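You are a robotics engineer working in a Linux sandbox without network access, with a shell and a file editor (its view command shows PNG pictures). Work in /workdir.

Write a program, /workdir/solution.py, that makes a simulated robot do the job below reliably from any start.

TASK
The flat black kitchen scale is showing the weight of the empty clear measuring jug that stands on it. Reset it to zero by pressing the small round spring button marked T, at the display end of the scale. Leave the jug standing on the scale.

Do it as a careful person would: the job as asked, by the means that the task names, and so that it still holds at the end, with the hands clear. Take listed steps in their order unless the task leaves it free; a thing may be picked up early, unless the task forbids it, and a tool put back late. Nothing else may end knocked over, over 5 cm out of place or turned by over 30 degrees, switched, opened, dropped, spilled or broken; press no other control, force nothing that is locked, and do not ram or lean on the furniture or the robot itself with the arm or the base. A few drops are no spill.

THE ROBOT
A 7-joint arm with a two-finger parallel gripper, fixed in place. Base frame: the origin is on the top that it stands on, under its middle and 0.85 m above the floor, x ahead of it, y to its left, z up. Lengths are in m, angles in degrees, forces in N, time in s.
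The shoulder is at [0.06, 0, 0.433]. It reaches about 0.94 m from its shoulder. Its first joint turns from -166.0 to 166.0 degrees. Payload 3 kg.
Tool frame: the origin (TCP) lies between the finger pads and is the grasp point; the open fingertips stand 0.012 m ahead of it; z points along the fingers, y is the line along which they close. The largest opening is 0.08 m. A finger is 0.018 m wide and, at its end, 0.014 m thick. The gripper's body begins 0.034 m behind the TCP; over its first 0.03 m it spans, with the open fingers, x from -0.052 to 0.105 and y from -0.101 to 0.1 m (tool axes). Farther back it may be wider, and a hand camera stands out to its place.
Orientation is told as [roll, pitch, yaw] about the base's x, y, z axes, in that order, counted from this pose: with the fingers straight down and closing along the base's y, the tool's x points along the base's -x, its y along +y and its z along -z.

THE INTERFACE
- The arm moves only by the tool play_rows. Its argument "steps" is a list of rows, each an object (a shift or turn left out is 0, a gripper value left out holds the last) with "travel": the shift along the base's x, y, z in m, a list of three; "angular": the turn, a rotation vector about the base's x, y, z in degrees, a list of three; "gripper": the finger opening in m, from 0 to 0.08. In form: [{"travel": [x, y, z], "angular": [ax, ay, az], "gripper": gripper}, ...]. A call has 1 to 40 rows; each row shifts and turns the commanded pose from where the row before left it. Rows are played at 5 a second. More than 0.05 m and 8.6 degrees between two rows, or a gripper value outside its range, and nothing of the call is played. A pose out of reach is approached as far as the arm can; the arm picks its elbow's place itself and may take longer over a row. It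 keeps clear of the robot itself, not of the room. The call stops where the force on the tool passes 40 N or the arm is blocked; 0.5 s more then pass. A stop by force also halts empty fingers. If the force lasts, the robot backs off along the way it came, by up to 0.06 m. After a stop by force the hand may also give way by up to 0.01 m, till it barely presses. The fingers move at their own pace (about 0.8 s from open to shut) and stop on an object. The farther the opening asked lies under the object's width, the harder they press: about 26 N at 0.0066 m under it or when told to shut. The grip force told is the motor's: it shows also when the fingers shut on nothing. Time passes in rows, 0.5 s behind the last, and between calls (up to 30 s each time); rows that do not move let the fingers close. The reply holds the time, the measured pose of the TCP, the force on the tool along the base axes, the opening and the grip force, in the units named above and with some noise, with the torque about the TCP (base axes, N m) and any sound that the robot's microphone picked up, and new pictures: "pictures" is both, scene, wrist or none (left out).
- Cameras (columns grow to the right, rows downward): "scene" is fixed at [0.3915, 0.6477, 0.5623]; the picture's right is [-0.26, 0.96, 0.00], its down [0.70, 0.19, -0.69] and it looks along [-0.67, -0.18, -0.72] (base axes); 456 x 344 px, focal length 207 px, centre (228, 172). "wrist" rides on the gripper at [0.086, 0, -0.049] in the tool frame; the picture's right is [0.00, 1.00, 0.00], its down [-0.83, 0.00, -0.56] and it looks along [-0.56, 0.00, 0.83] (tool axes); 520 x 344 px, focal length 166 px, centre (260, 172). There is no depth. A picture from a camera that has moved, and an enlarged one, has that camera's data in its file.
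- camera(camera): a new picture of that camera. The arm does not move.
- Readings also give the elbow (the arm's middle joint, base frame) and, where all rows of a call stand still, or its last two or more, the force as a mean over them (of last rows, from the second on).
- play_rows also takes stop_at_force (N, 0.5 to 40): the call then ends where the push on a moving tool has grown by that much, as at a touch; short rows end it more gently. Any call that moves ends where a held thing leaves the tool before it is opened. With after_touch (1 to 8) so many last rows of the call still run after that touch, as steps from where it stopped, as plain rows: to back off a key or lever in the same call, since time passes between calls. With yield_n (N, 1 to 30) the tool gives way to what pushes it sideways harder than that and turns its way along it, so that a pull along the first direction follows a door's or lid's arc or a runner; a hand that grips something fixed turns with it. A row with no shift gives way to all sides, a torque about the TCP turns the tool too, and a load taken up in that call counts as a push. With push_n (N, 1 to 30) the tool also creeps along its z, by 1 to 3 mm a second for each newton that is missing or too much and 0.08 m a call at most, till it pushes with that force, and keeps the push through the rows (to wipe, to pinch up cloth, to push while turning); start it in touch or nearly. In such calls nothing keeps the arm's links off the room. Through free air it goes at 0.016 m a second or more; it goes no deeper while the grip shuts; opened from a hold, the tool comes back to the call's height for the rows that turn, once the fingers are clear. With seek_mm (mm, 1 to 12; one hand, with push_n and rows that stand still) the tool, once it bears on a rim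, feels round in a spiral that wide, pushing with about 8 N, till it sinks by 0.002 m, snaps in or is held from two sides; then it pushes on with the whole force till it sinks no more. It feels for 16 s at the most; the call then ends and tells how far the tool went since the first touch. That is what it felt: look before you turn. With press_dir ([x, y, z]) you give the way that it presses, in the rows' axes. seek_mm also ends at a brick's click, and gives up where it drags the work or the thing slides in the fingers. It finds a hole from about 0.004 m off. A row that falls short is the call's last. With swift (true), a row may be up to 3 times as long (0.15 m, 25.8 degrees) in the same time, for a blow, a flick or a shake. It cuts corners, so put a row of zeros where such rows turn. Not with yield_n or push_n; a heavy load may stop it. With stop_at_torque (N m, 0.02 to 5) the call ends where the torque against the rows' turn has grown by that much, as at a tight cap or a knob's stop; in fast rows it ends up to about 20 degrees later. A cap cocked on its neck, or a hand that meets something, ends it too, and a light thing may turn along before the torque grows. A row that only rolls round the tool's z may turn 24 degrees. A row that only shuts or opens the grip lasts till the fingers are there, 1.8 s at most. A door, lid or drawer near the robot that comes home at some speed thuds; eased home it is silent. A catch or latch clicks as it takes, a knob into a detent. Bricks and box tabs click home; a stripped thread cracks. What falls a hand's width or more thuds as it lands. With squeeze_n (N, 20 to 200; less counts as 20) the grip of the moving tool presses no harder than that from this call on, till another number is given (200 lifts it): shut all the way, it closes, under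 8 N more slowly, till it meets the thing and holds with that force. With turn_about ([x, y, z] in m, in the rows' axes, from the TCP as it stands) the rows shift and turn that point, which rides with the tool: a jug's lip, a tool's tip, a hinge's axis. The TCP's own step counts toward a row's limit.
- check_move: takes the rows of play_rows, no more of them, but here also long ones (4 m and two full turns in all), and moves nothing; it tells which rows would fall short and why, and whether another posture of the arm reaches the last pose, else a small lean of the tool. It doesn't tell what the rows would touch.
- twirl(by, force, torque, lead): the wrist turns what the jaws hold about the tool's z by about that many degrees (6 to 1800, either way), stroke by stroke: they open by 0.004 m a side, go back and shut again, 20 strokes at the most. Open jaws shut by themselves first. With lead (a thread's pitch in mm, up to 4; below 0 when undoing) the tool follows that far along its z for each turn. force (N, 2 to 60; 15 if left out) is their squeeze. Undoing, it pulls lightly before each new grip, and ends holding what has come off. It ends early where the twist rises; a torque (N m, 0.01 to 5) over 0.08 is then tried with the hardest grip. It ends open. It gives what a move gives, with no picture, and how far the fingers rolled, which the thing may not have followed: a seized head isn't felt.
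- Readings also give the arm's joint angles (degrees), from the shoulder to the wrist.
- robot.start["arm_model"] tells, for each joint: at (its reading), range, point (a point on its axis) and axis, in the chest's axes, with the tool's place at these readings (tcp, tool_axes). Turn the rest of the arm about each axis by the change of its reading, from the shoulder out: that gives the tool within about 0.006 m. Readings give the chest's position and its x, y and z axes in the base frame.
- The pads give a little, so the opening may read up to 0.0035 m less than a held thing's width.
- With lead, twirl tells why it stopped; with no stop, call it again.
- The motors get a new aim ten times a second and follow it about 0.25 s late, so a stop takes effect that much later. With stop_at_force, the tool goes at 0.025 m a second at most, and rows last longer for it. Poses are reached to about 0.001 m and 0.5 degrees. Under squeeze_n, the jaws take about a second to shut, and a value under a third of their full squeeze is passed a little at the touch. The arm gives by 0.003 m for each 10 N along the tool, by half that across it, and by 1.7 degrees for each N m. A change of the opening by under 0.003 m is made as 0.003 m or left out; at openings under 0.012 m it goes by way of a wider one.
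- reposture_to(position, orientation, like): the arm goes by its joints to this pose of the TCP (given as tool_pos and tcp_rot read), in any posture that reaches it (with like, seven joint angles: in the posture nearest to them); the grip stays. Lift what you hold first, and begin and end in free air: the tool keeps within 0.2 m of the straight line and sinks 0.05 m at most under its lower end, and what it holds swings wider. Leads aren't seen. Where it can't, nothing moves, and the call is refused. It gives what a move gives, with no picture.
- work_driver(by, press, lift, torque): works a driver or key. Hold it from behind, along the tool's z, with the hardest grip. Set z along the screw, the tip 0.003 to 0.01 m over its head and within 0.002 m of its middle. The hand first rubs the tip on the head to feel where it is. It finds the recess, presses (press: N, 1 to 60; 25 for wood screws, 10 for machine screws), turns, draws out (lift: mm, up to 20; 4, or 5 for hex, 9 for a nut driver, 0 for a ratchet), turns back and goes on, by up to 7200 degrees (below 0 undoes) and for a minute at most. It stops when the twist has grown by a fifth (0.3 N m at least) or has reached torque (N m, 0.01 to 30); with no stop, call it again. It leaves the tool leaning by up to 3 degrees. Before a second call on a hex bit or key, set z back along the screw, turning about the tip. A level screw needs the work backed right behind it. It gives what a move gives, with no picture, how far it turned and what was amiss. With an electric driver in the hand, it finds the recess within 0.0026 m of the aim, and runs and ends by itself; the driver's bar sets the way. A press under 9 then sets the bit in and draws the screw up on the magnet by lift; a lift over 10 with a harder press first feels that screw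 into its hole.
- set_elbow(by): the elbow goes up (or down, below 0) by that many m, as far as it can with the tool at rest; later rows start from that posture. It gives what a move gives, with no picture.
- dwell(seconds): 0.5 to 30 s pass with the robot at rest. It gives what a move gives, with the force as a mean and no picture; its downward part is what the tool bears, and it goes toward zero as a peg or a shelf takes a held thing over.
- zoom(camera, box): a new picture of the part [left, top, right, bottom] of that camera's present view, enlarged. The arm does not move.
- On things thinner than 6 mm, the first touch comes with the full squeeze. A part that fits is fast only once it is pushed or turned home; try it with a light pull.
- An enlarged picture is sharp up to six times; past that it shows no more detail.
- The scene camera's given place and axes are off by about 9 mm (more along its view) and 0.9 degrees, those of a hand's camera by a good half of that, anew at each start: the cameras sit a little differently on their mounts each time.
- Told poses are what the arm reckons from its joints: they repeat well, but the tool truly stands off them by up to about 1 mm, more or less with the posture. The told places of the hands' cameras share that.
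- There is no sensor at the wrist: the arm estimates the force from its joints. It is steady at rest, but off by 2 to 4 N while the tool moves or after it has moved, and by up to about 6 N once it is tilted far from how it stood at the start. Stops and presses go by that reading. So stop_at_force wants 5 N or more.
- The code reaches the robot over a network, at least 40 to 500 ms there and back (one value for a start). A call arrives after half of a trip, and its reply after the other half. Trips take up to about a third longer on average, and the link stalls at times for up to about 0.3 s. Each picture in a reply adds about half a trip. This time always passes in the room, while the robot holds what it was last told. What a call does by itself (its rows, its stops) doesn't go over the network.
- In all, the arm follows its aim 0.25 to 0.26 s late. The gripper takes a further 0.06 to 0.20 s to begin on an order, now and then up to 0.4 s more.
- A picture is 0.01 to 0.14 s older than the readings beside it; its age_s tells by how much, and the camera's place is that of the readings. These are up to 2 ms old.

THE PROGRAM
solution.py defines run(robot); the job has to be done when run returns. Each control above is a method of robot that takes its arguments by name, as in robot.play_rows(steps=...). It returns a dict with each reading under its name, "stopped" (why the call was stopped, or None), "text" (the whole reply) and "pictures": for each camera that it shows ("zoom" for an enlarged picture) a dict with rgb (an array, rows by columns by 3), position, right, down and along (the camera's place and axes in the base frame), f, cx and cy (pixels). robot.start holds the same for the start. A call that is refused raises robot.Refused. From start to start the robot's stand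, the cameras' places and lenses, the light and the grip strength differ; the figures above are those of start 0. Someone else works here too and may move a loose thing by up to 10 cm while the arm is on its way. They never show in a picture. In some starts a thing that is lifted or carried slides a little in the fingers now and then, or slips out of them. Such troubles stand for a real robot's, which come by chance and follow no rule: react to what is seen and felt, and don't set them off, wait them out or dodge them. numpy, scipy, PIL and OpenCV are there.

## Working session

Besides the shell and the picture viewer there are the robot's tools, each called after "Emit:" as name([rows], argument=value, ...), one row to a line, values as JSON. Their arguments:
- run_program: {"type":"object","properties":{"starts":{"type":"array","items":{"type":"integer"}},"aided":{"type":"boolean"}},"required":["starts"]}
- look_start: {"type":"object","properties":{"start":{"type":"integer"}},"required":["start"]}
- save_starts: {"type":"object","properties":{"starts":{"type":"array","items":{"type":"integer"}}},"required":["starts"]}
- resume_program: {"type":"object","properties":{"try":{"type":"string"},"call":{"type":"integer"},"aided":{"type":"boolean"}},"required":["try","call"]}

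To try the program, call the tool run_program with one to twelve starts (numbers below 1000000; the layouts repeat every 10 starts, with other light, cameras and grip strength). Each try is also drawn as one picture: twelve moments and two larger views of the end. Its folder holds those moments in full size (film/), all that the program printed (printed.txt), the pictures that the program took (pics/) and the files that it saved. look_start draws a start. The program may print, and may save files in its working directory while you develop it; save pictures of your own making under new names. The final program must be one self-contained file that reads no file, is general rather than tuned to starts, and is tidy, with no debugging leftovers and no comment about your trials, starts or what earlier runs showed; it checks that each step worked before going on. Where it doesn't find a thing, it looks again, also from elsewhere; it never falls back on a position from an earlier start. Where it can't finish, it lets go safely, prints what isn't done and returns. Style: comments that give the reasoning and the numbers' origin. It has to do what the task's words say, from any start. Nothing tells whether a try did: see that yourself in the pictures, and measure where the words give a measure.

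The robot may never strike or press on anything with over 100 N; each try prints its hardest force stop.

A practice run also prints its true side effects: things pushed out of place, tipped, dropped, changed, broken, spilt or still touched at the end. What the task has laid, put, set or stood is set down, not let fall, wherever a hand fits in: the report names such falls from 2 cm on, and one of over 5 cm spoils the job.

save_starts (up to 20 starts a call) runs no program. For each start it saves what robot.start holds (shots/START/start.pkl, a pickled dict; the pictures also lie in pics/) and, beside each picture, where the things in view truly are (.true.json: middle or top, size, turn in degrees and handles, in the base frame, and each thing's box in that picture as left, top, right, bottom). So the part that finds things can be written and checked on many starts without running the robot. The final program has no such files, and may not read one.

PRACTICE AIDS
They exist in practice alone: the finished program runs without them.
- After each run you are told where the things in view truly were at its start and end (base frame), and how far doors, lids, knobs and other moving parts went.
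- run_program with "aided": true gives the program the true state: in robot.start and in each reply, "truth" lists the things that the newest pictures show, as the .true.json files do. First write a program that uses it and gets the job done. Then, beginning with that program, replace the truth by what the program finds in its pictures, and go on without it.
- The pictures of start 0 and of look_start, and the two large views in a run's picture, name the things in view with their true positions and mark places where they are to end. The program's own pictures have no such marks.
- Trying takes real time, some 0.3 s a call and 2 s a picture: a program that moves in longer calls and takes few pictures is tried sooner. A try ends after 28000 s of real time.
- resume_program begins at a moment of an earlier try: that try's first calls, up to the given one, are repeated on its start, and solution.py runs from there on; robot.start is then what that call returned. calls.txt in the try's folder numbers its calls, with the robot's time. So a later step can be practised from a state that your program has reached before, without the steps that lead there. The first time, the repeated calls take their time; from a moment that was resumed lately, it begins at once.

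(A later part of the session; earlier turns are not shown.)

View /tmp/m0.png

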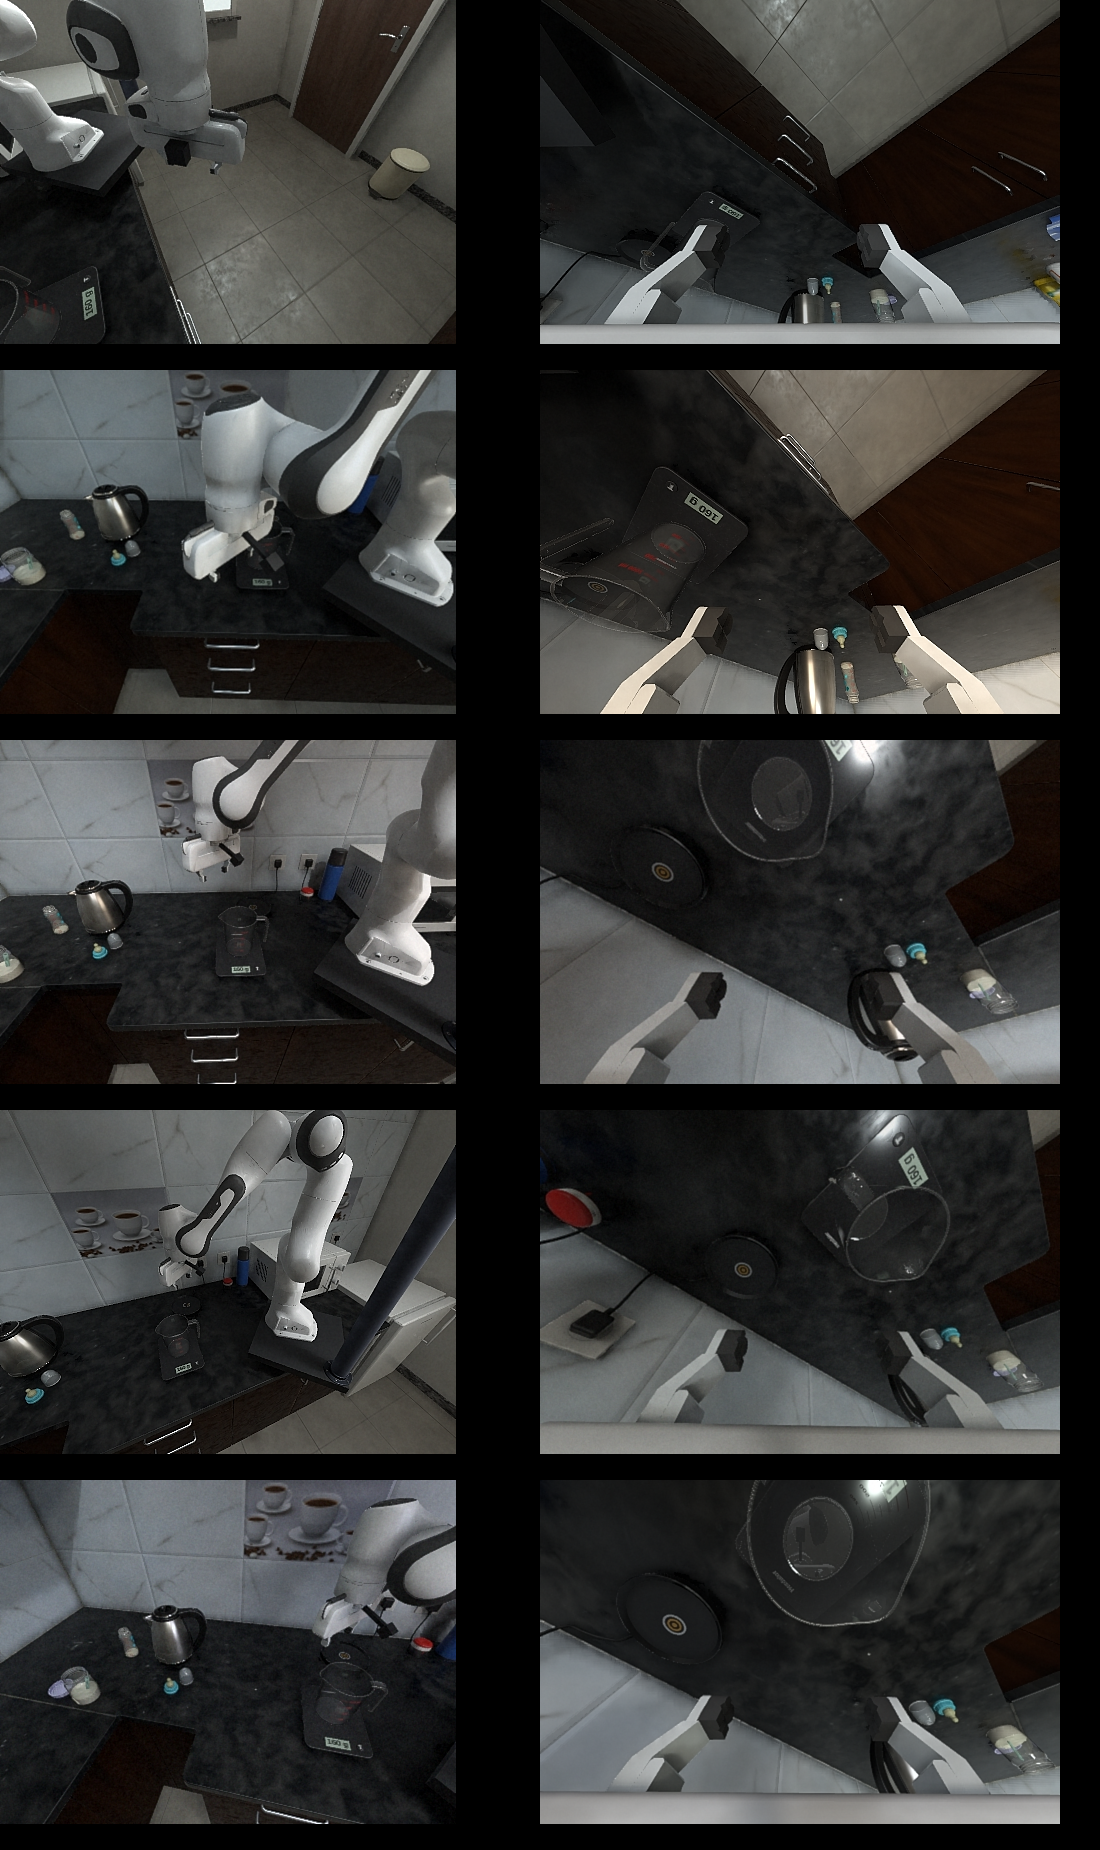

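View /tmp/m1.png

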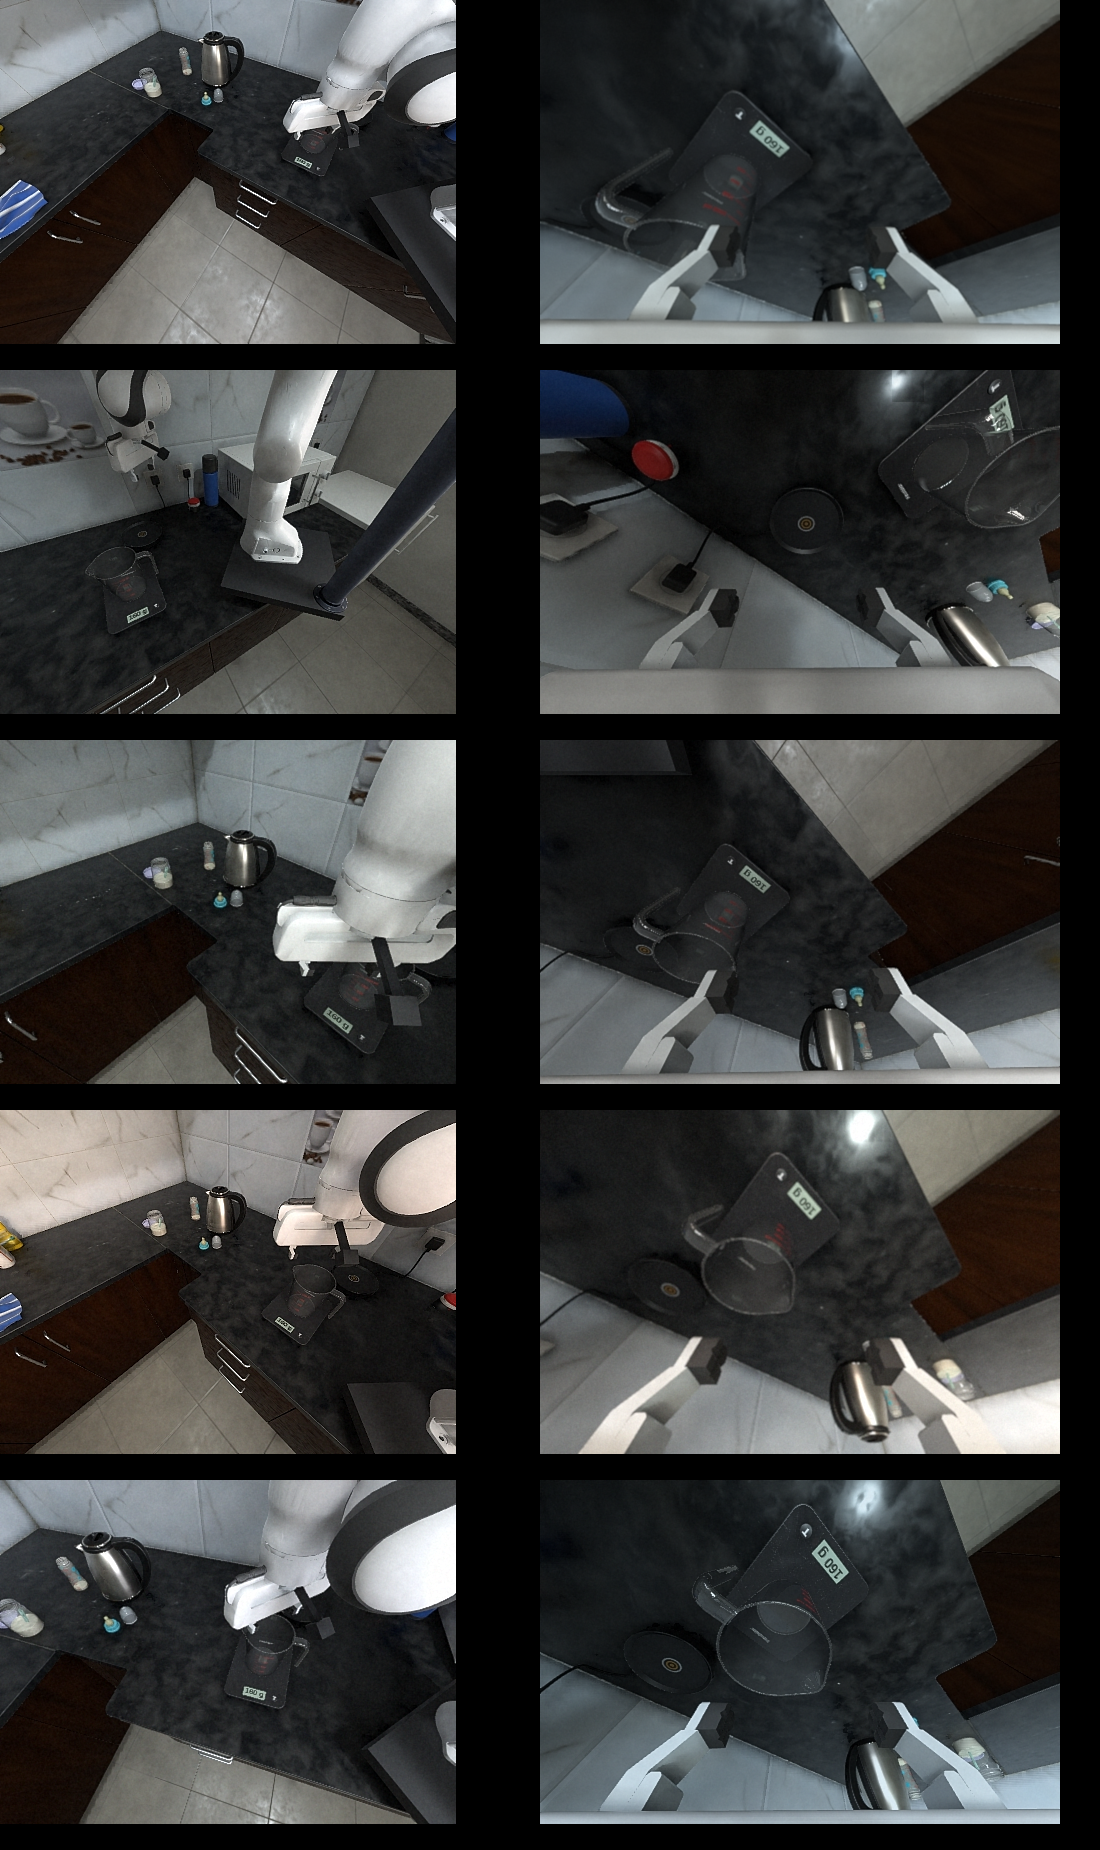

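View /tmp/m2.png

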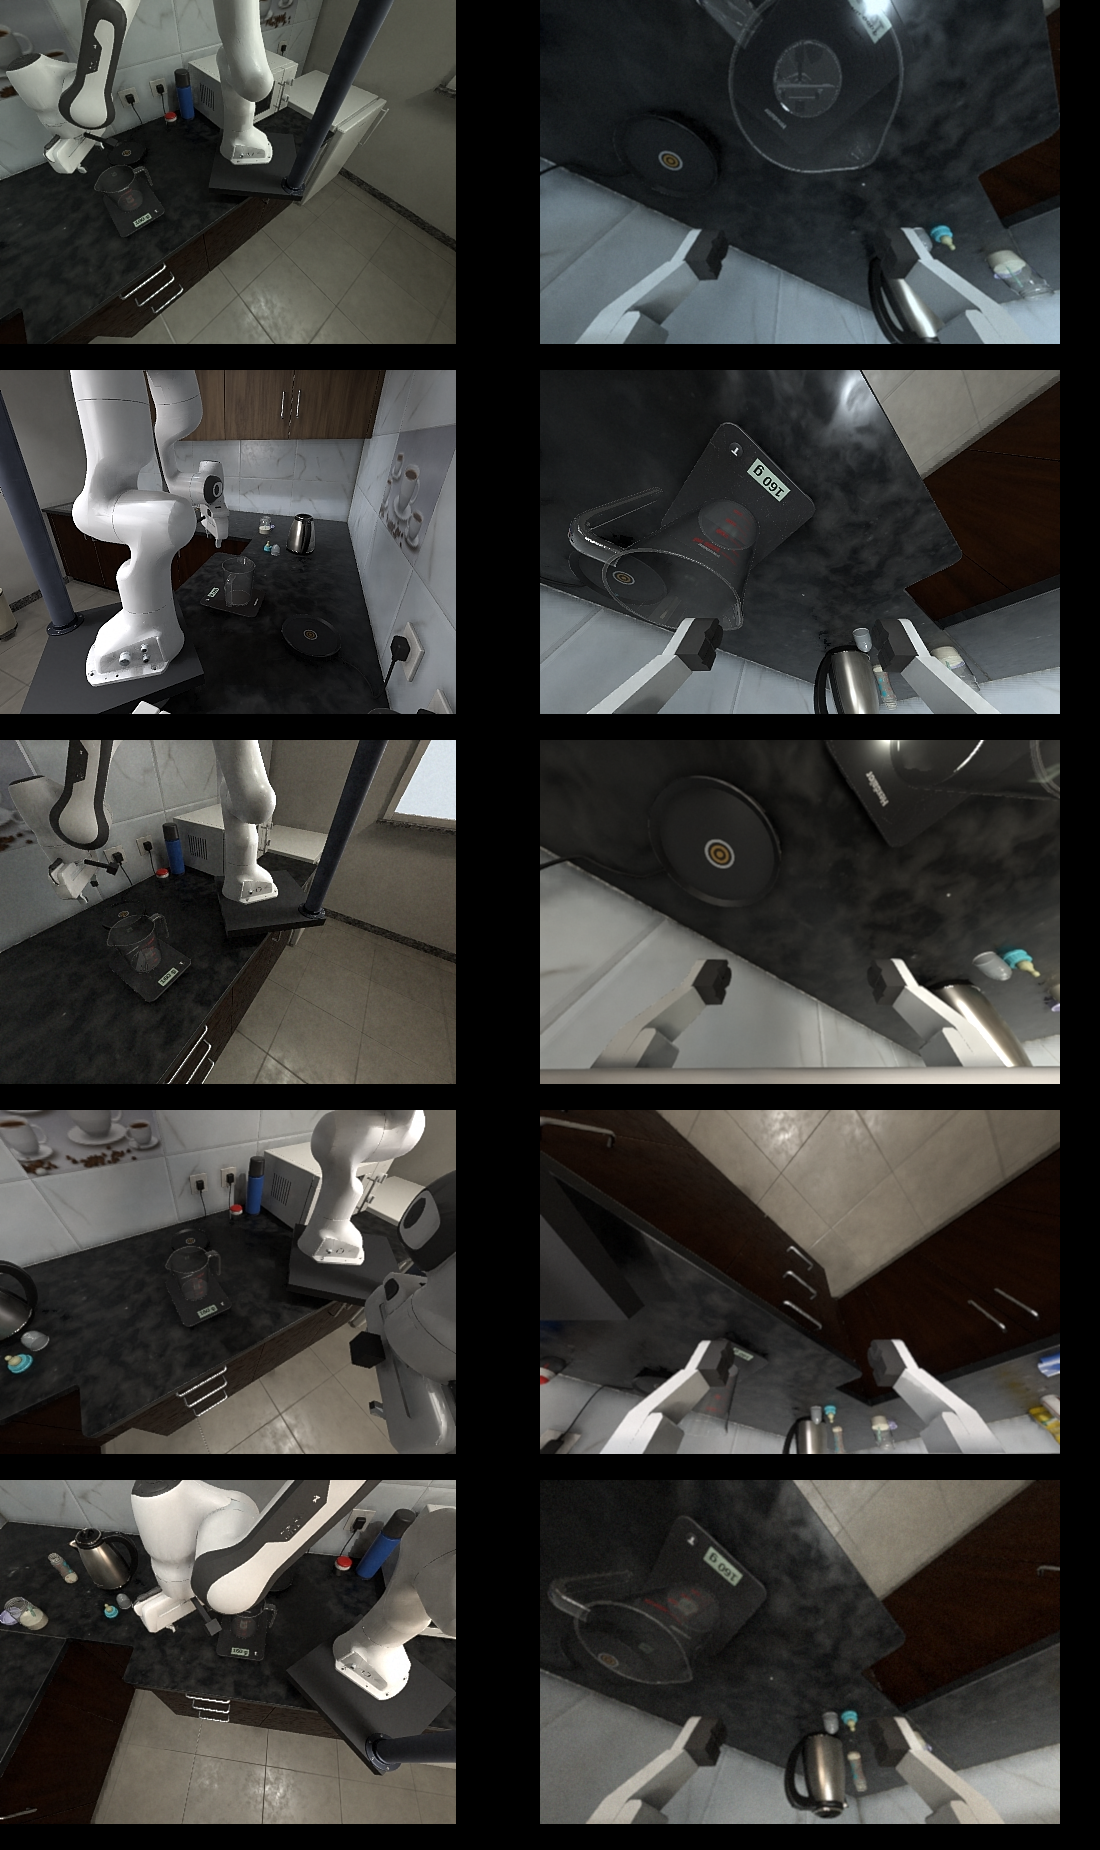

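View /tmp/m3.png

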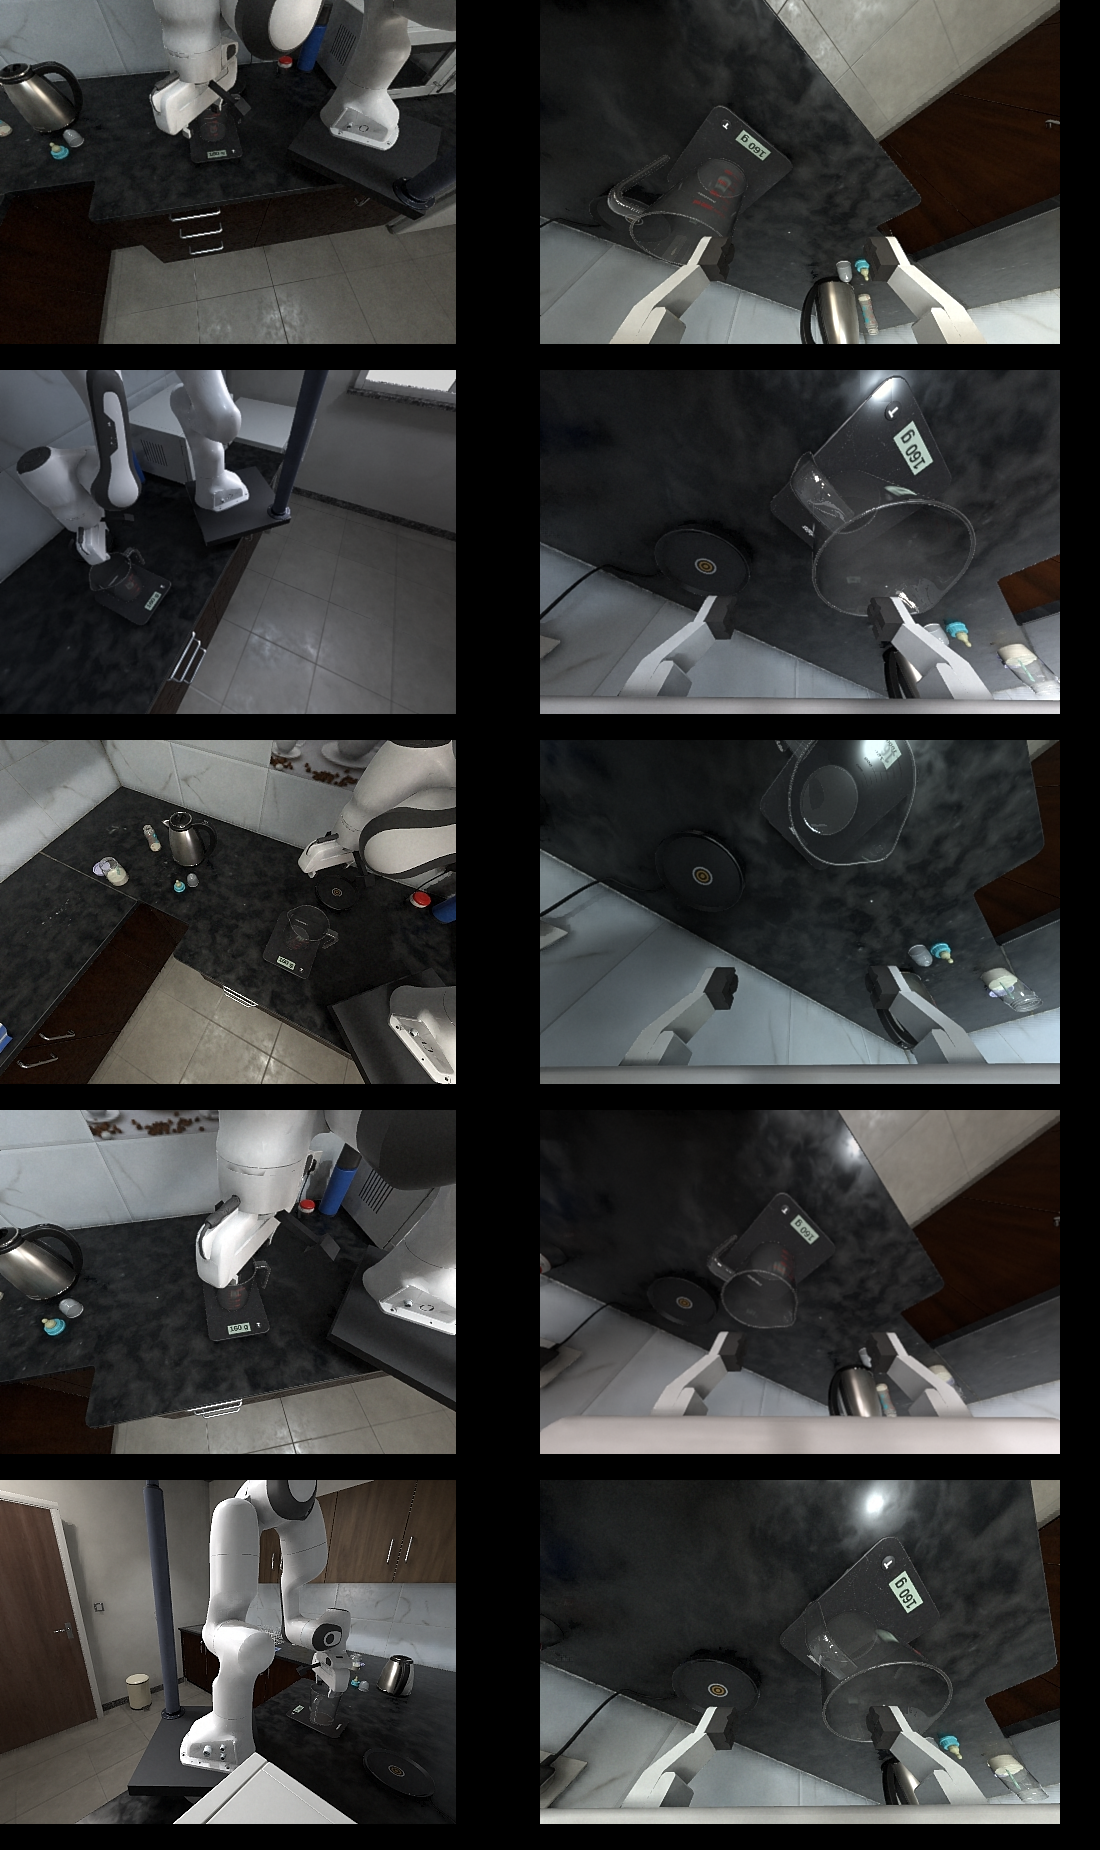

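```bash
cd /workdir; cat > solution.py <<'E'
import numpy as np, pickle
from scipy.spatial.transform import Rotation as Rot
R0=np.diag([-1.,1,-1])
def pose(r): return np.array(r['tool_pos']), Rot.from_euler('xyz',r['tcp_rot'],degrees=True).as_matrix()@R0
def frame(away,tilt):
    t=np.radians(tilt); a=np.array([away[0],away[1],0.]); a/=np.linalg.norm(a); up=np.array([0,0,1.])
    x=a*np.cos(t)-up*np.sin(t); z=-a*np.sin(t)-up*np.cos(t)
    return np.column_stack([x,np.cross(z,x),z])
class A:
    def __init__(s,robot): s.r=robot; s.last=robot.start; s.log=[]
    def go(s,p,R=None,grip=None,step=0.04,**kw):
        p0,Rc=pose(s.last)
        if R is None: R=Rc
        d=np.array(p)-p0; w=np.degrees(Rot.from_matrix(R@Rc.T).as_rotvec())
        n=int(max(1,np.ceil(np.linalg.norm(d)/step),np.ceil(np.linalg.norm(w)/7)))
        row={'travel':(d/n).tolist(),'angular':(w/n).tolist()}
        if grip is not None: row['gripper']=grip
        s.last=s.r.play_rows(steps=[row]*n,**kw); print(s.last['text']); s.log.append(s.last); return s.last
    def zoom(s,P,half):
        c=s.r.camera(camera='wrist'); s.log.append(c); c=c['pictures']['wrist']
        v=np.array(P)-c['position']; z=v@c['along']; u=c['cx']+c['f']*(v@c['right'])/z; w=c['cy']+c['f']*(v@c['down'])/z
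        h=half*c['f']/z
        r=s.r.zoom(camera='wrist',box=[int(max(0,u-h*1.5)),int(max(0,w-h)),int(min(520,u+h*1.5)),int(min(344,w+h))]); s.log.append(r)
        print(r['text'],{k:(v if k!='rgb' else v.shape) for k,v in r['pictures']['zoom'].items()})
def run(robot):
    a=A(robot)
    T={t['name']:t for t in robot.start['truth']}
    B=np.array(T['kitchen scale tare button']['handles'][0])
    ang=np.radians(135+20); away=np.array([np.cos(ang),np.sin(ang),0])
    p,R=pose(a.last)
    a.go([p[0],p[1],0.3],grip=0.0)
    ex=np.array([-.707,-.707,0]); D=B-ex*0.04
    R=frame(away,20)
    a.go(B+away*0.0+[0,0,0.26],R); a.zoom(D,0.07)
    a.go(B+away*0.01+[0,0,0.14],R); a.zoom(D,0.07)
    R=frame(away,12)
    tip=R@np.array([0.006,0,0.012])
    a.go(B-tip+away*0.01+[0,0,0.06],R); a.zoom(D,0.07)
    a.go(B-tip+[0,0,0.02],R,pictures='both'); a.zoom(B,0.03)
    for i in range(11):
        a.go(B-tip+[0,0,0.004-0.001*i],R,stop_at_force=8,pictures='wrist' if i%2==0 else 'none')
        print('DWELL',robot.dwell(seconds=0.5)['text'])
        if a.last['stopped']: break
    a.log.append(robot.camera(camera='scene'))
    a.go(B-tip+away*0.01+[0,0,0.06],R); a.zoom(D,0.07)
    a.go(B+away*0.03+[0,0,0.2],R); a.zoom(D,0.07)
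    pickle.dump(a.log,open('log.pkl','wb'))
E
```

```text
(no output)
```

Emit:
run_program(starts=[1], aided=true)

```text
start 1: the program ran to its end; ended at 48 s after 42 calls; force stops 0; side effects: none; picture: runs/002_start1/film.png
truly, at the start (base frame, m): kitchen scale tare button middle [0.268, 0.22, 0.019], slid to -0.0 (shut 0.0, open 0.002); measuring jug middle [0.37, 0.175, 0.091], turned -135.0 degrees; kitchen scale middle [0.368, 0.198, 0.009], turned -135.0 degrees; top drawer middle [0.422, 0.282, -0.144], slid to 0.0 (shut 0.0, open 0.38)
truly, at the end (base frame, m): kitchen scale tare button middle [0.268, 0.22, 0.019], slid to -0.0 (shut 0.0, open 0.002); measuring jug middle [0.37, 0.175, 0.091], turned -135.0 degrees; kitchen scale middle [0.368, 0.198, 0.009], turned -135.0 degrees; top drawer middle [0.422, 0.282, -0.144], slid to 0.0 (shut 0.0, open 0.38)
truly, parts that move: kitchen scale tare button slides from 0 (shut) to 2 (open) mm: -0 at the start, -0 to -0 on the way, -0 at the end; top drawer slides from 0 (shut) to 380 (open) mm: 0 at the start, 0 to 0 on the way, 0 at the end
.9, -24.7]
wrist_force: [0.5, -0.4, -1.6]
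wrist_torque: [-0.01, 0.0, 0.09]
grip_width: 0.0
finger_force: 17.5
joint angles: [25.5, -12.8, 24.6, 172.8, -46.3, 19.5, 118.6]
elbow: [0.048, 0.0319, 0.7581]
out of reach, approached as far as the arm can: row 1 (row 1: the arm would meet the robot's body; short by 0.037 m and 2.0 degrees)
joints allow a turn about the tool's z of: [0.0, -330.0]
chest position: [-0.0001, 0.0001, 0.4333]
chest axes: [[1.0, 0.0, 0.0], [0.0, 1.0, 0.0], [0.0, 0.0, 1.0]]
DWELL time: 42.2
tool_pos: [0.2627, 0.2227, 0.2133]
tcp_rot: [-0.2, -19.9, -24.7]
wrist_force: [0.6, -0.4, -1.6]
mean force: [0.58, -0.39, -1.6]
wrist_torque: [-0.01, -0.01, 0.1]
grip_width: 0.0
finger_force: 17.8
joint angles: [25.5, -12.8, 24.6, 172.8, -46.3, 19.5, 118.6]
elbow: [0.048, 0.0319, 0.7581]
chest position: [-0.0001, 0.0001, 0.4333]
chest axes: [[1.0, 0.0, 0.0], [0.0, 1.0, 0.0], [0.0, 0.0, 1.0]]
time: 44.0
tool_pos: [0.2627, 0.2227, 0.2133]
tcp_rot: [-0.2, -19.9, -24.7]
wrist_force: [0.6, -0.4, -1.6]
wrist_torque: [0.0, 0.0, 0.08]
grip_width: 0.0
finger_force: 17.6
joint angles: [25.5, -12.8, 24.6, 172.8, -46.3, 19.5, 118.6]
elbow: [0.048, 0.0319, 0.7581]
out of reach, approached as far as the arm can: row 1 (row 1: the arm would meet the robot's body; short by 0.04 m and 3.0 degrees)
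joints allow a turn about the tool's z of: [0.0, -330.0]
chest position: [-0.0001, 0.0001, 0.4333]
chest axes: [[1.0, 0.0, 0.0], [0.0, 1.0, 0.0], [0.0, 0.0, 1.0]]
3.24 times; it has an f, cx and cy of its own {'position': array([0.1739, 0.2643, 0.2302]), 'right': array([ 0.4203,  0.9074, -0.0016]), 'down': array([ 0.5326, -0.2452,  0.81  ]), 'along': array([ 0.7346, -0.3413, -0.5863]), 'f': 537.6, 'cx': 169.1, 'cy': 421.9, 'age_s': 0.031, 'rgb': (344, 520, 3)}
time: 46.6
tool_pos: [0.2416, 0.2324, 0.2214]
tcp_rot: [0.0, -12.0, -25.3]
wrist_force: [3.7, 1.1, 1.3]
wrist_torque: [0.02, 0.22, -0.03]
grip_width: 0.0
finger_force: 17.3
joint angles: [61.6, -15.2, -12.4, 173.8, -40.7, 23.0, 112.8]
elbow: [0.073, -0.0129, 0.7591]
joints allow a turn about the tool's z of: [0.0, -320.0]
chest position: [-0.0001, 0.0001, 0.4333]
chest axes: [[1.0, 0.0, 0.0], [0.0, 1.0, 0.0], [0.0, 0.0, 1.0]]
3.86 times; it has an f, cx and cy of its own {'position': array([0.1558, 0.2734, 0.2514]), 'right': array([0.4282, 0.9037, 0.0025]), 'down': array([ 0.6257, -0.2984,  0.7208]), 'along': array([ 0.6521, -0.307 , -0.6931]), 'f': 640.3, 'cx': 171.1, 'cy': 347.9, 'age_s': 0.03, 'rgb': (344, 520, 3)}
```

```bash
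cd /workdir; ls runs/002_start1 runs/002_start1/pics; grep -E "tool_pos|joint angles|out of reach" runs/002_start1/printed.txt | head -20
```

```text
runs/002_start1:
calls.txt
film
film.png
log.pkl
pics
printed.txt
solution.py

runs/002_start1/pics:
000_scene.json
000_scene.png
000_wrist.json
000_wrist.png
003_wrist.json
003_wrist.png
004_zoom.json
004_zoom.png
007_wrist.json
007_wrist.png
008_zoom.json
008_zoom.png
010_wrist.json
010_wrist.png
011_zoom.json
011_zoom.png
012_scene.json
012_scene.png
012_wrist.json
012_wrist.png
013_wrist.json
013_wrist.png
014_zoom.json
014_zoom.png
015_wrist.json
015_wrist.png
020_wrist.json
020_wrist.png
025_wrist.json
025_wrist.png
030_wrist.json
030_wrist.png
035_wrist.json
035_wrist.png
040_wrist.json
040_wrist.png
042_scene.json
042_scene.png
044_wrist.json
044_wrist.png
045_zoom.json
045_zoom.png
047_wrist.json
047_wrist.png
048_zoom.json
048_zoom.png
tool_pos: [0.279, 0.4261, 0.3003]
joint angles: [61.6, -0.2, 1.2, 140.4, -0.1, 39.7, 62.8]
tool_pos: [0.2686, 0.2195, 0.281]
joint angles: [50.7, -29.1, 1.3, 173.9, -33.9, 35.3, 104.7]
tool_pos: [0.2625, 0.2228, 0.2131]
joint angles: [25.5, -12.8, 24.7, 172.8, -46.3, 19.4, 118.7]
out of reach, approached as far as the arm can: row 3 (row 3: the arm would meet the robot's body; short by 0.023 m and 0.0 degrees)
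tool_pos: [0.2627, 0.2227, 0.2133]
joint angles: [25.5, -12.8, 24.6, 172.8, -46.3, 19.5, 118.6]
out of reach, approached as far as the arm can: row 1 (row 1: the arm would meet the robot's body; short by 0.04 m and 3.0 degrees)
tool_pos: [0.2627, 0.2227, 0.2133]
joint angles: [25.5, -12.8, 24.6, 172.8, -46.3, 19.5, 118.6]
out of reach, approached as far as the arm can: row 1 (row 1: the arm would meet the robot's body; short by 0.04 m and 2.0 degrees)
tool_pos: [0.2627, 0.2227, 0.2133]
joint angles: [25.5, -12.8, 24.6, 172.8, -46.3, 19.5, 118.6]
out of reach, approached as far as the arm can: row 1 (row 1: the arm would meet the robot's body; short by 0.035 m and 2.0 degrees)
tool_pos: [0.2627, 0.2227, 0.2133]
joint angles: [25.5, -12.8, 24.6, 172.8, -46.3, 19.5, 118.6]
tool_pos: [0.2627, 0.2227, 0.2133]
joint angles: [25.5, -12.8, 24.6, 172.8, -46.3, 19.5, 118.6]
```

View /workdir/runs/002_start1/film.png

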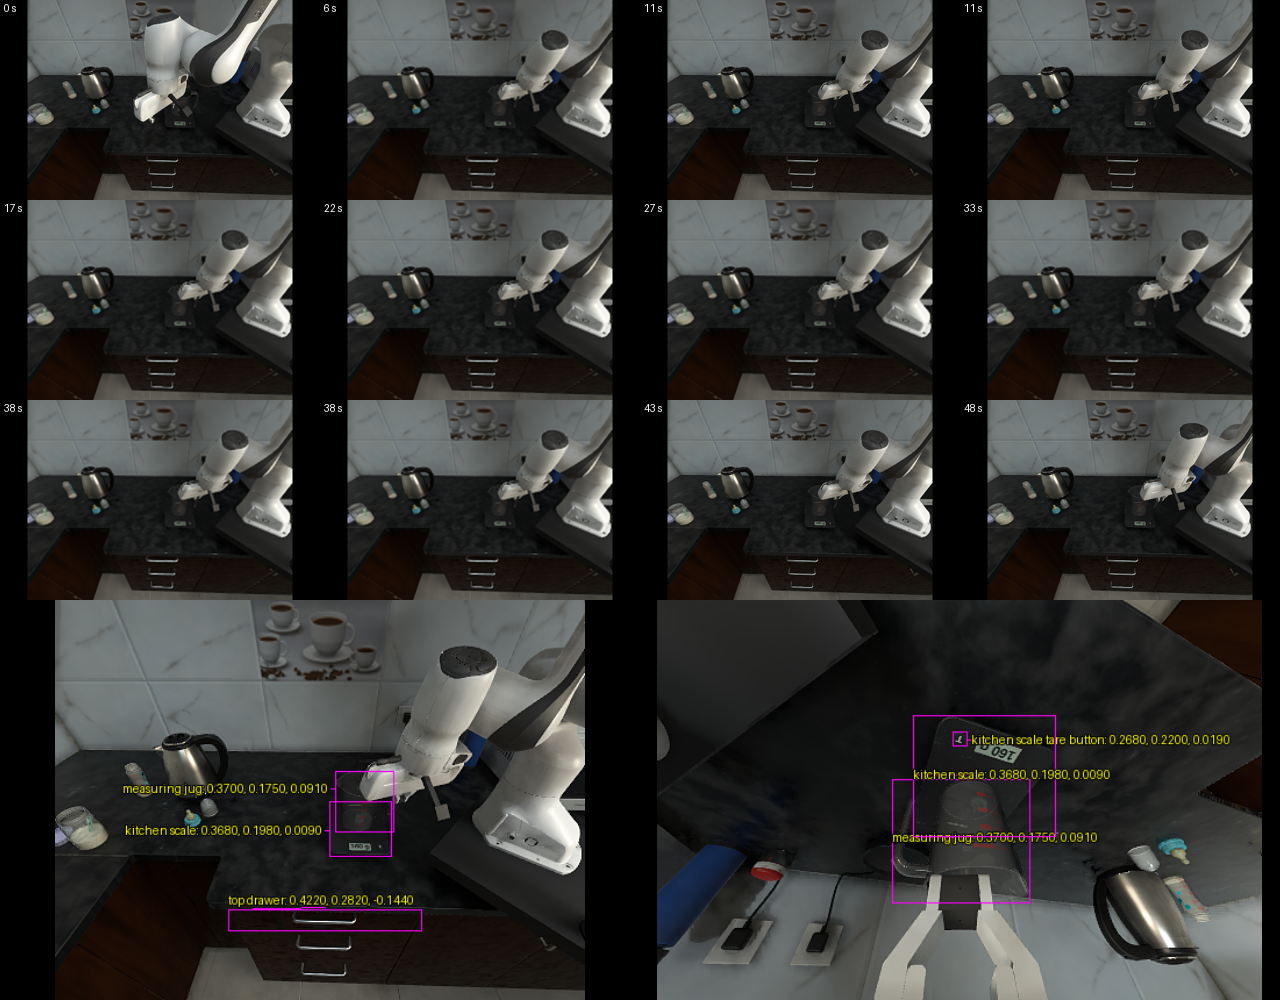

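```bash
cd /workdir; cat > /tmp/mont.py <<'E'
import sys
from PIL import Image
out=sys.argv[1]; cols=int(sys.argv[2]); fs=sys.argv[3:]
ims=[Image.open(f).convert('RGB') for f in fs]
w=max(i.width for i in ims); h=max(i.height for i in ims)
M=Image.new('RGB',(w*cols,h*((len(ims)+cols-1)//cols)))
for k,i in enumerate(ims): M.paste(i,(k%cols*w,k//cols*h))
M.save(out)
E
cd runs/002_start1/pics; python3 /tmp/mont.py /tmp/a.png 2 003_wrist.png 004_zoom.png 047_wrist.png 048_zoom.png 014_zoom.png 042_scene.png
cd /workdir; cat > explore_base.py <<'E'
import numpy as np, pickle
from scipy.spatial.transform import Rotation as Rot
R0=np.diag([-1.,1,-1])
def pose(r): return np.array(r['tool_pos']), Rot.from_euler('xyz',r['tcp_rot'],degrees=True).as_matrix()@R0
def frame(ang,tilt):
    t=np.radians(tilt); a=np.array([np.cos(np.radians(ang)),np.sin(np.radians(ang)),0.]); up=np.array([0,0,1.])
    x=a*np.cos(t)-up*np.sin(t); z=-a*np.sin(t)-up*np.cos(t)
    return np.column_stack([x,np.cross(z,x),z])
def hv(ang): return np.array([np.cos(np.radians(ang)),np.sin(np.radians(ang)),0.])
class A:
    def __init__(s,robot): s.r=robot; s.last=robot.start; s.log=[]
    def rows(s,way,step=0.04):
        p0,Rc=pose(s.last); out=[]
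        for p,R in way:
            if R is None: R=Rc
            d=np.array(p)-p0; w=np.degrees(Rot.from_matrix(R@Rc.T).as_rotvec())
            n=int(max(1,np.ceil(np.linalg.norm(d)/step),np.ceil(np.linalg.norm(w)/7*0.04/max(step,0.04))))
            out+=[{'travel':(d/n).tolist(),'angular':(w/n).tolist()}]*n
            p0,Rc=np.array(p),R
        return out
    def go(s,p,R=None,grip=None,step=0.04,**kw):
        rows=s.rows([(p,R)],step)
        if grip is not None: rows=[dict(r,gripper=grip) for r in rows]
        s.last=s.r.play_rows(steps=rows,**kw); print(s.last['text']); s.log.append(s.last); return s.last
    def zoom(s,P,half,cam='wrist'):
        c=s.r.camera(camera=cam); s.log.append(c); c=c['pictures'][cam]
        v=np.array(P)-c['position']; z=v@c['along']; u=c['cx']+c['f']*(v@c['right'])/z; w=c['cy']+c['f']*(v@c['down'])/z
        h=half*c['f']/z; H,W=c['rgb'].shape[:2]
        r=s.r.zoom(camera=cam,box=[int(max(0,u-h*W/H)),int(max(0,w-h)),int(min(W,u+h*W/H)),int(min(H,w+h))]); s.log.append(r)
E
cat explore_base.py > solution.py; cat >> solution.py <<'E'
def run(robot):
    a=A(robot)
    T={t['name']:t for t in robot.start['truth']}
    B=np.array(T['kitchen scale tare button']['handles'][0])
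    a.go([0.3,0.36,0.28],frame(135,0),grip=0.0)
    a.zoom(pose(a.last)[0]+[0,0,0.07],0.13,'scene')
    for th in (-10,0,10,20):
      for tilt in (5,10,15,20):
        R=frame(135+th,tilt)
        r=robot.check_move(steps=a.rows([(B+hv(110)*0.12+[0,0,0.2],R),(B+hv(120)*0.05+[0,0,0.08],R),(B+[0,0,0.03],R),(B+[0,0,0.005],R)],0.03))
        print('CHK',th,tilt,r['text'])
    print(r.keys())
    for ang in (45,90,135,180,225):
        a.go([0.27,0.44,0.25],frame(ang+1,0))
        a.zoom(pose(a.last)[0]+[0,0,0.07],0.14,'scene')
    pickle.dump(a.log,open('log.pkl','wb'))
E
```

```text
(no output)
```

View /tmp/a.png

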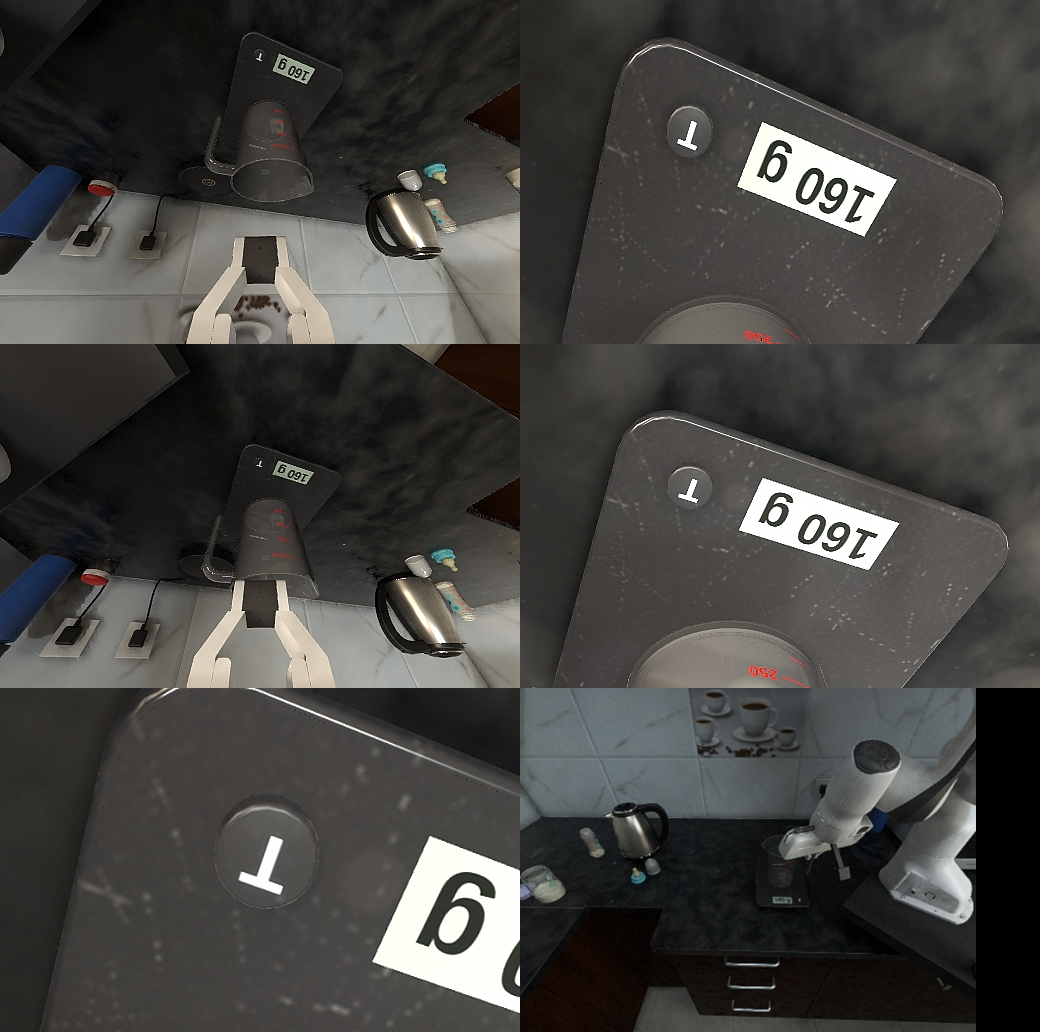

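Emit:
run_program(starts=[1], aided=true)

```text
start 1: the program ran to its end; ended at 30 s after 34 calls; force stops 0; side effects: none; picture: runs/003_start1/film.png
truly, at the start (base frame, m): kitchen scale tare button middle [0.268, 0.22, 0.019], slid to -0.0 (shut 0.0, open 0.002); measuring jug middle [0.37, 0.175, 0.091], turned -135.0 degrees; kitchen scale middle [0.368, 0.198, 0.009], turned -135.0 degrees; top drawer middle [0.422, 0.282, -0.144], slid to 0.0 (shut 0.0, open 0.38)
truly, at the end (base frame, m): kitchen scale tare button middle [0.268, 0.22, 0.019], slid to -0.0 (shut 0.0, open 0.002); measuring jug middle [0.37, 0.175, 0.091], turned -135.0 degrees; kitchen scale middle [0.368, 0.198, 0.009], turned -135.0 degrees
truly, parts that move: kitchen scale tare button slides from 0 (shut) to 2 (open) mm: -0 at the start, -0 to -0 on the way, -0 at the end; top drawer slides from 0 (shut) to 380 (open) mm: 0 at the start, 0 to 0 on the way, 0 at the end
very row is in reach
dict_keys(['stopped', 'text', 'every row is in reach', 'truth', 'pictures'])
time: 14.8
tool_pos: [0.2846, 0.4004, 0.2649]
tcp_rot: [-0.4, -0.1, -89.7]
wrist_force: [1.2, 0.5, 0.4]
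wrist_torque: [-0.08, 0.15, 0.09]
grip_width: 0.0
finger_force: 17.5
joint angles: [-31.8, -29.3, 95.1, 142.0, 44.3, 44.8, 119.0]
elbow: [-0.0341, 0.155, 0.7048]
out of reach, approached as far as the arm can: row 7 (row 7: the arm would meet the robot's body; short by 0.003 m and 3.0 degrees)
joints allow a turn about the tool's z of: [0.0, -350.0]
chest position: [-0.0001, 0.0001, 0.4333]
chest axes: [[1.0, 0.0, 0.0], [0.0, 1.0, 0.0], [0.0, 0.0, 1.0]]
time: 17.3
tool_pos: [0.2837, 0.4025, 0.2638]
tcp_rot: [-0.4, 0.0, -89.6]
wrist_force: [1.2, 0.6, 0.6]
wrist_torque: [-0.1, 0.04, 0.13]
grip_width: 0.0
finger_force: 17.4
joint angles: [-32.2, -29.4, 95.8, 141.7, 44.5, 44.8, 119.0]
elbow: [-0.034, 0.156, 0.7039]
out of reach, approached as far as the arm can: row 1 (row 1: the arm would meet the robot's body; short by 0.02 m and 0.0 degrees)
joints allow a turn about the tool's z of: [0.0, -350.0]
chest position: [-0.0001, 0.0001, 0.4333]
chest axes: [[1.0, 0.0, 0.0], [0.0, 1.0, 0.0], [0.0, 0.0, 1.0]]
time: 20.8
tool_pos: [0.2702, 0.4407, 0.2503]
tcp_rot: [0.3, 0.0, -43.7]
wrist_force: [-0.7, 1.2, -0.6]
wrist_torque: [-0.24, -0.2, -0.03]
grip_width: 0.0
finger_force: 17.5
joint angles: [-41.2, -26.6, 108.0, 137.4, 40.3, 41.0, 79.9]
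elbow: [-0.012, 0.1671, 0.704]
joints allow a turn about the tool's z of: [20.0, -310.0]
chest position: [-0.0001, 0.0001, 0.4333]
chest axes: [[1.0, 0.0, 0.0], [0.0, 1.0, 0.0], [0.0, 0.0, 1.0]]
time: 24.4
tool_pos: [0.2693, 0.4399, 0.2494]
tcp_rot: [0.1, 0.1, 1.0]
wrist_force: [0.9, 0.3, 0.4]
wrist_torque: [-0.18, 0.06, 0.13]
grip_width: 0.0
finger_force: 16.9
joint angles: [-48.0, -19.1, 114.7, 138.6, 29.9, 36.9, 42.3]
elbow: [0.0248, 0.1512, 0.7199]
joints allow a turn about the tool's z of: [70.0, -270.0]
chest position: [-0.0001, 0.0001, 0.4333]
chest axes: [[1.0, 0.0, 0.0], [0.0, 1.0, 0.0], [0.0, 0.0, 1.0]]
time: 28.1
tool_pos: [0.2705, 0.44, 0.2503]
tcp_rot: [-0.1, 0.0, 46.1]
wrist_force: [1.8, -1.5, -1.5]
wrist_torque: [0.13, 0.14, 0.11]
grip_width: 0.0
finger_force: 17.4
joint angles: [-54.8, -15.0, 121.1, 139.0, 22.5, 35.2, 2.4]
elbow: [0.0468, 0.141, 0.7271]
joints allow a turn about the tool's z of: [110.0, -220.0]
chest position: [-0.0001, 0.0001, 0.4333]
chest axes: [[1.0, 0.0, 0.0], [0.0, 1.0, 0.0], [0.0, 0.0, 1.0]]
```

```bash
cd /workdir/runs/003_start1; grep -A3 CHK printed.txt | cut -c1-330 | head -50; cd pics; python3 /tmp/mont.py /tmp/a.png 3 *zoom.png
```

```text
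CHK -10 5 every row is in reach
CHK -10 10 every row is in reach
CHK -10 15 every row is in reach
CHK -10 20 every row is in reach
CHK 0 5 every row is in reach
CHK 0 10 every row is in reach
CHK 0 15 every row is in reach
CHK 0 20 every row is in reach
CHK 10 5 every row is in reach
CHK 10 10 every row is in reach
CHK 10 15 every row is in reach
CHK 10 20 every row is in reach
CHK 20 5 every row is in reach
CHK 20 10 every row is in reach
CHK 20 15 every row is in reach
CHK 20 20 every row is in reach
dict_keys(['stopped', 'text', 'every row is in reach', 'truth', 'pictures'])
time: 14.8
tool_pos: [0.2846, 0.4004, 0.2649]
```

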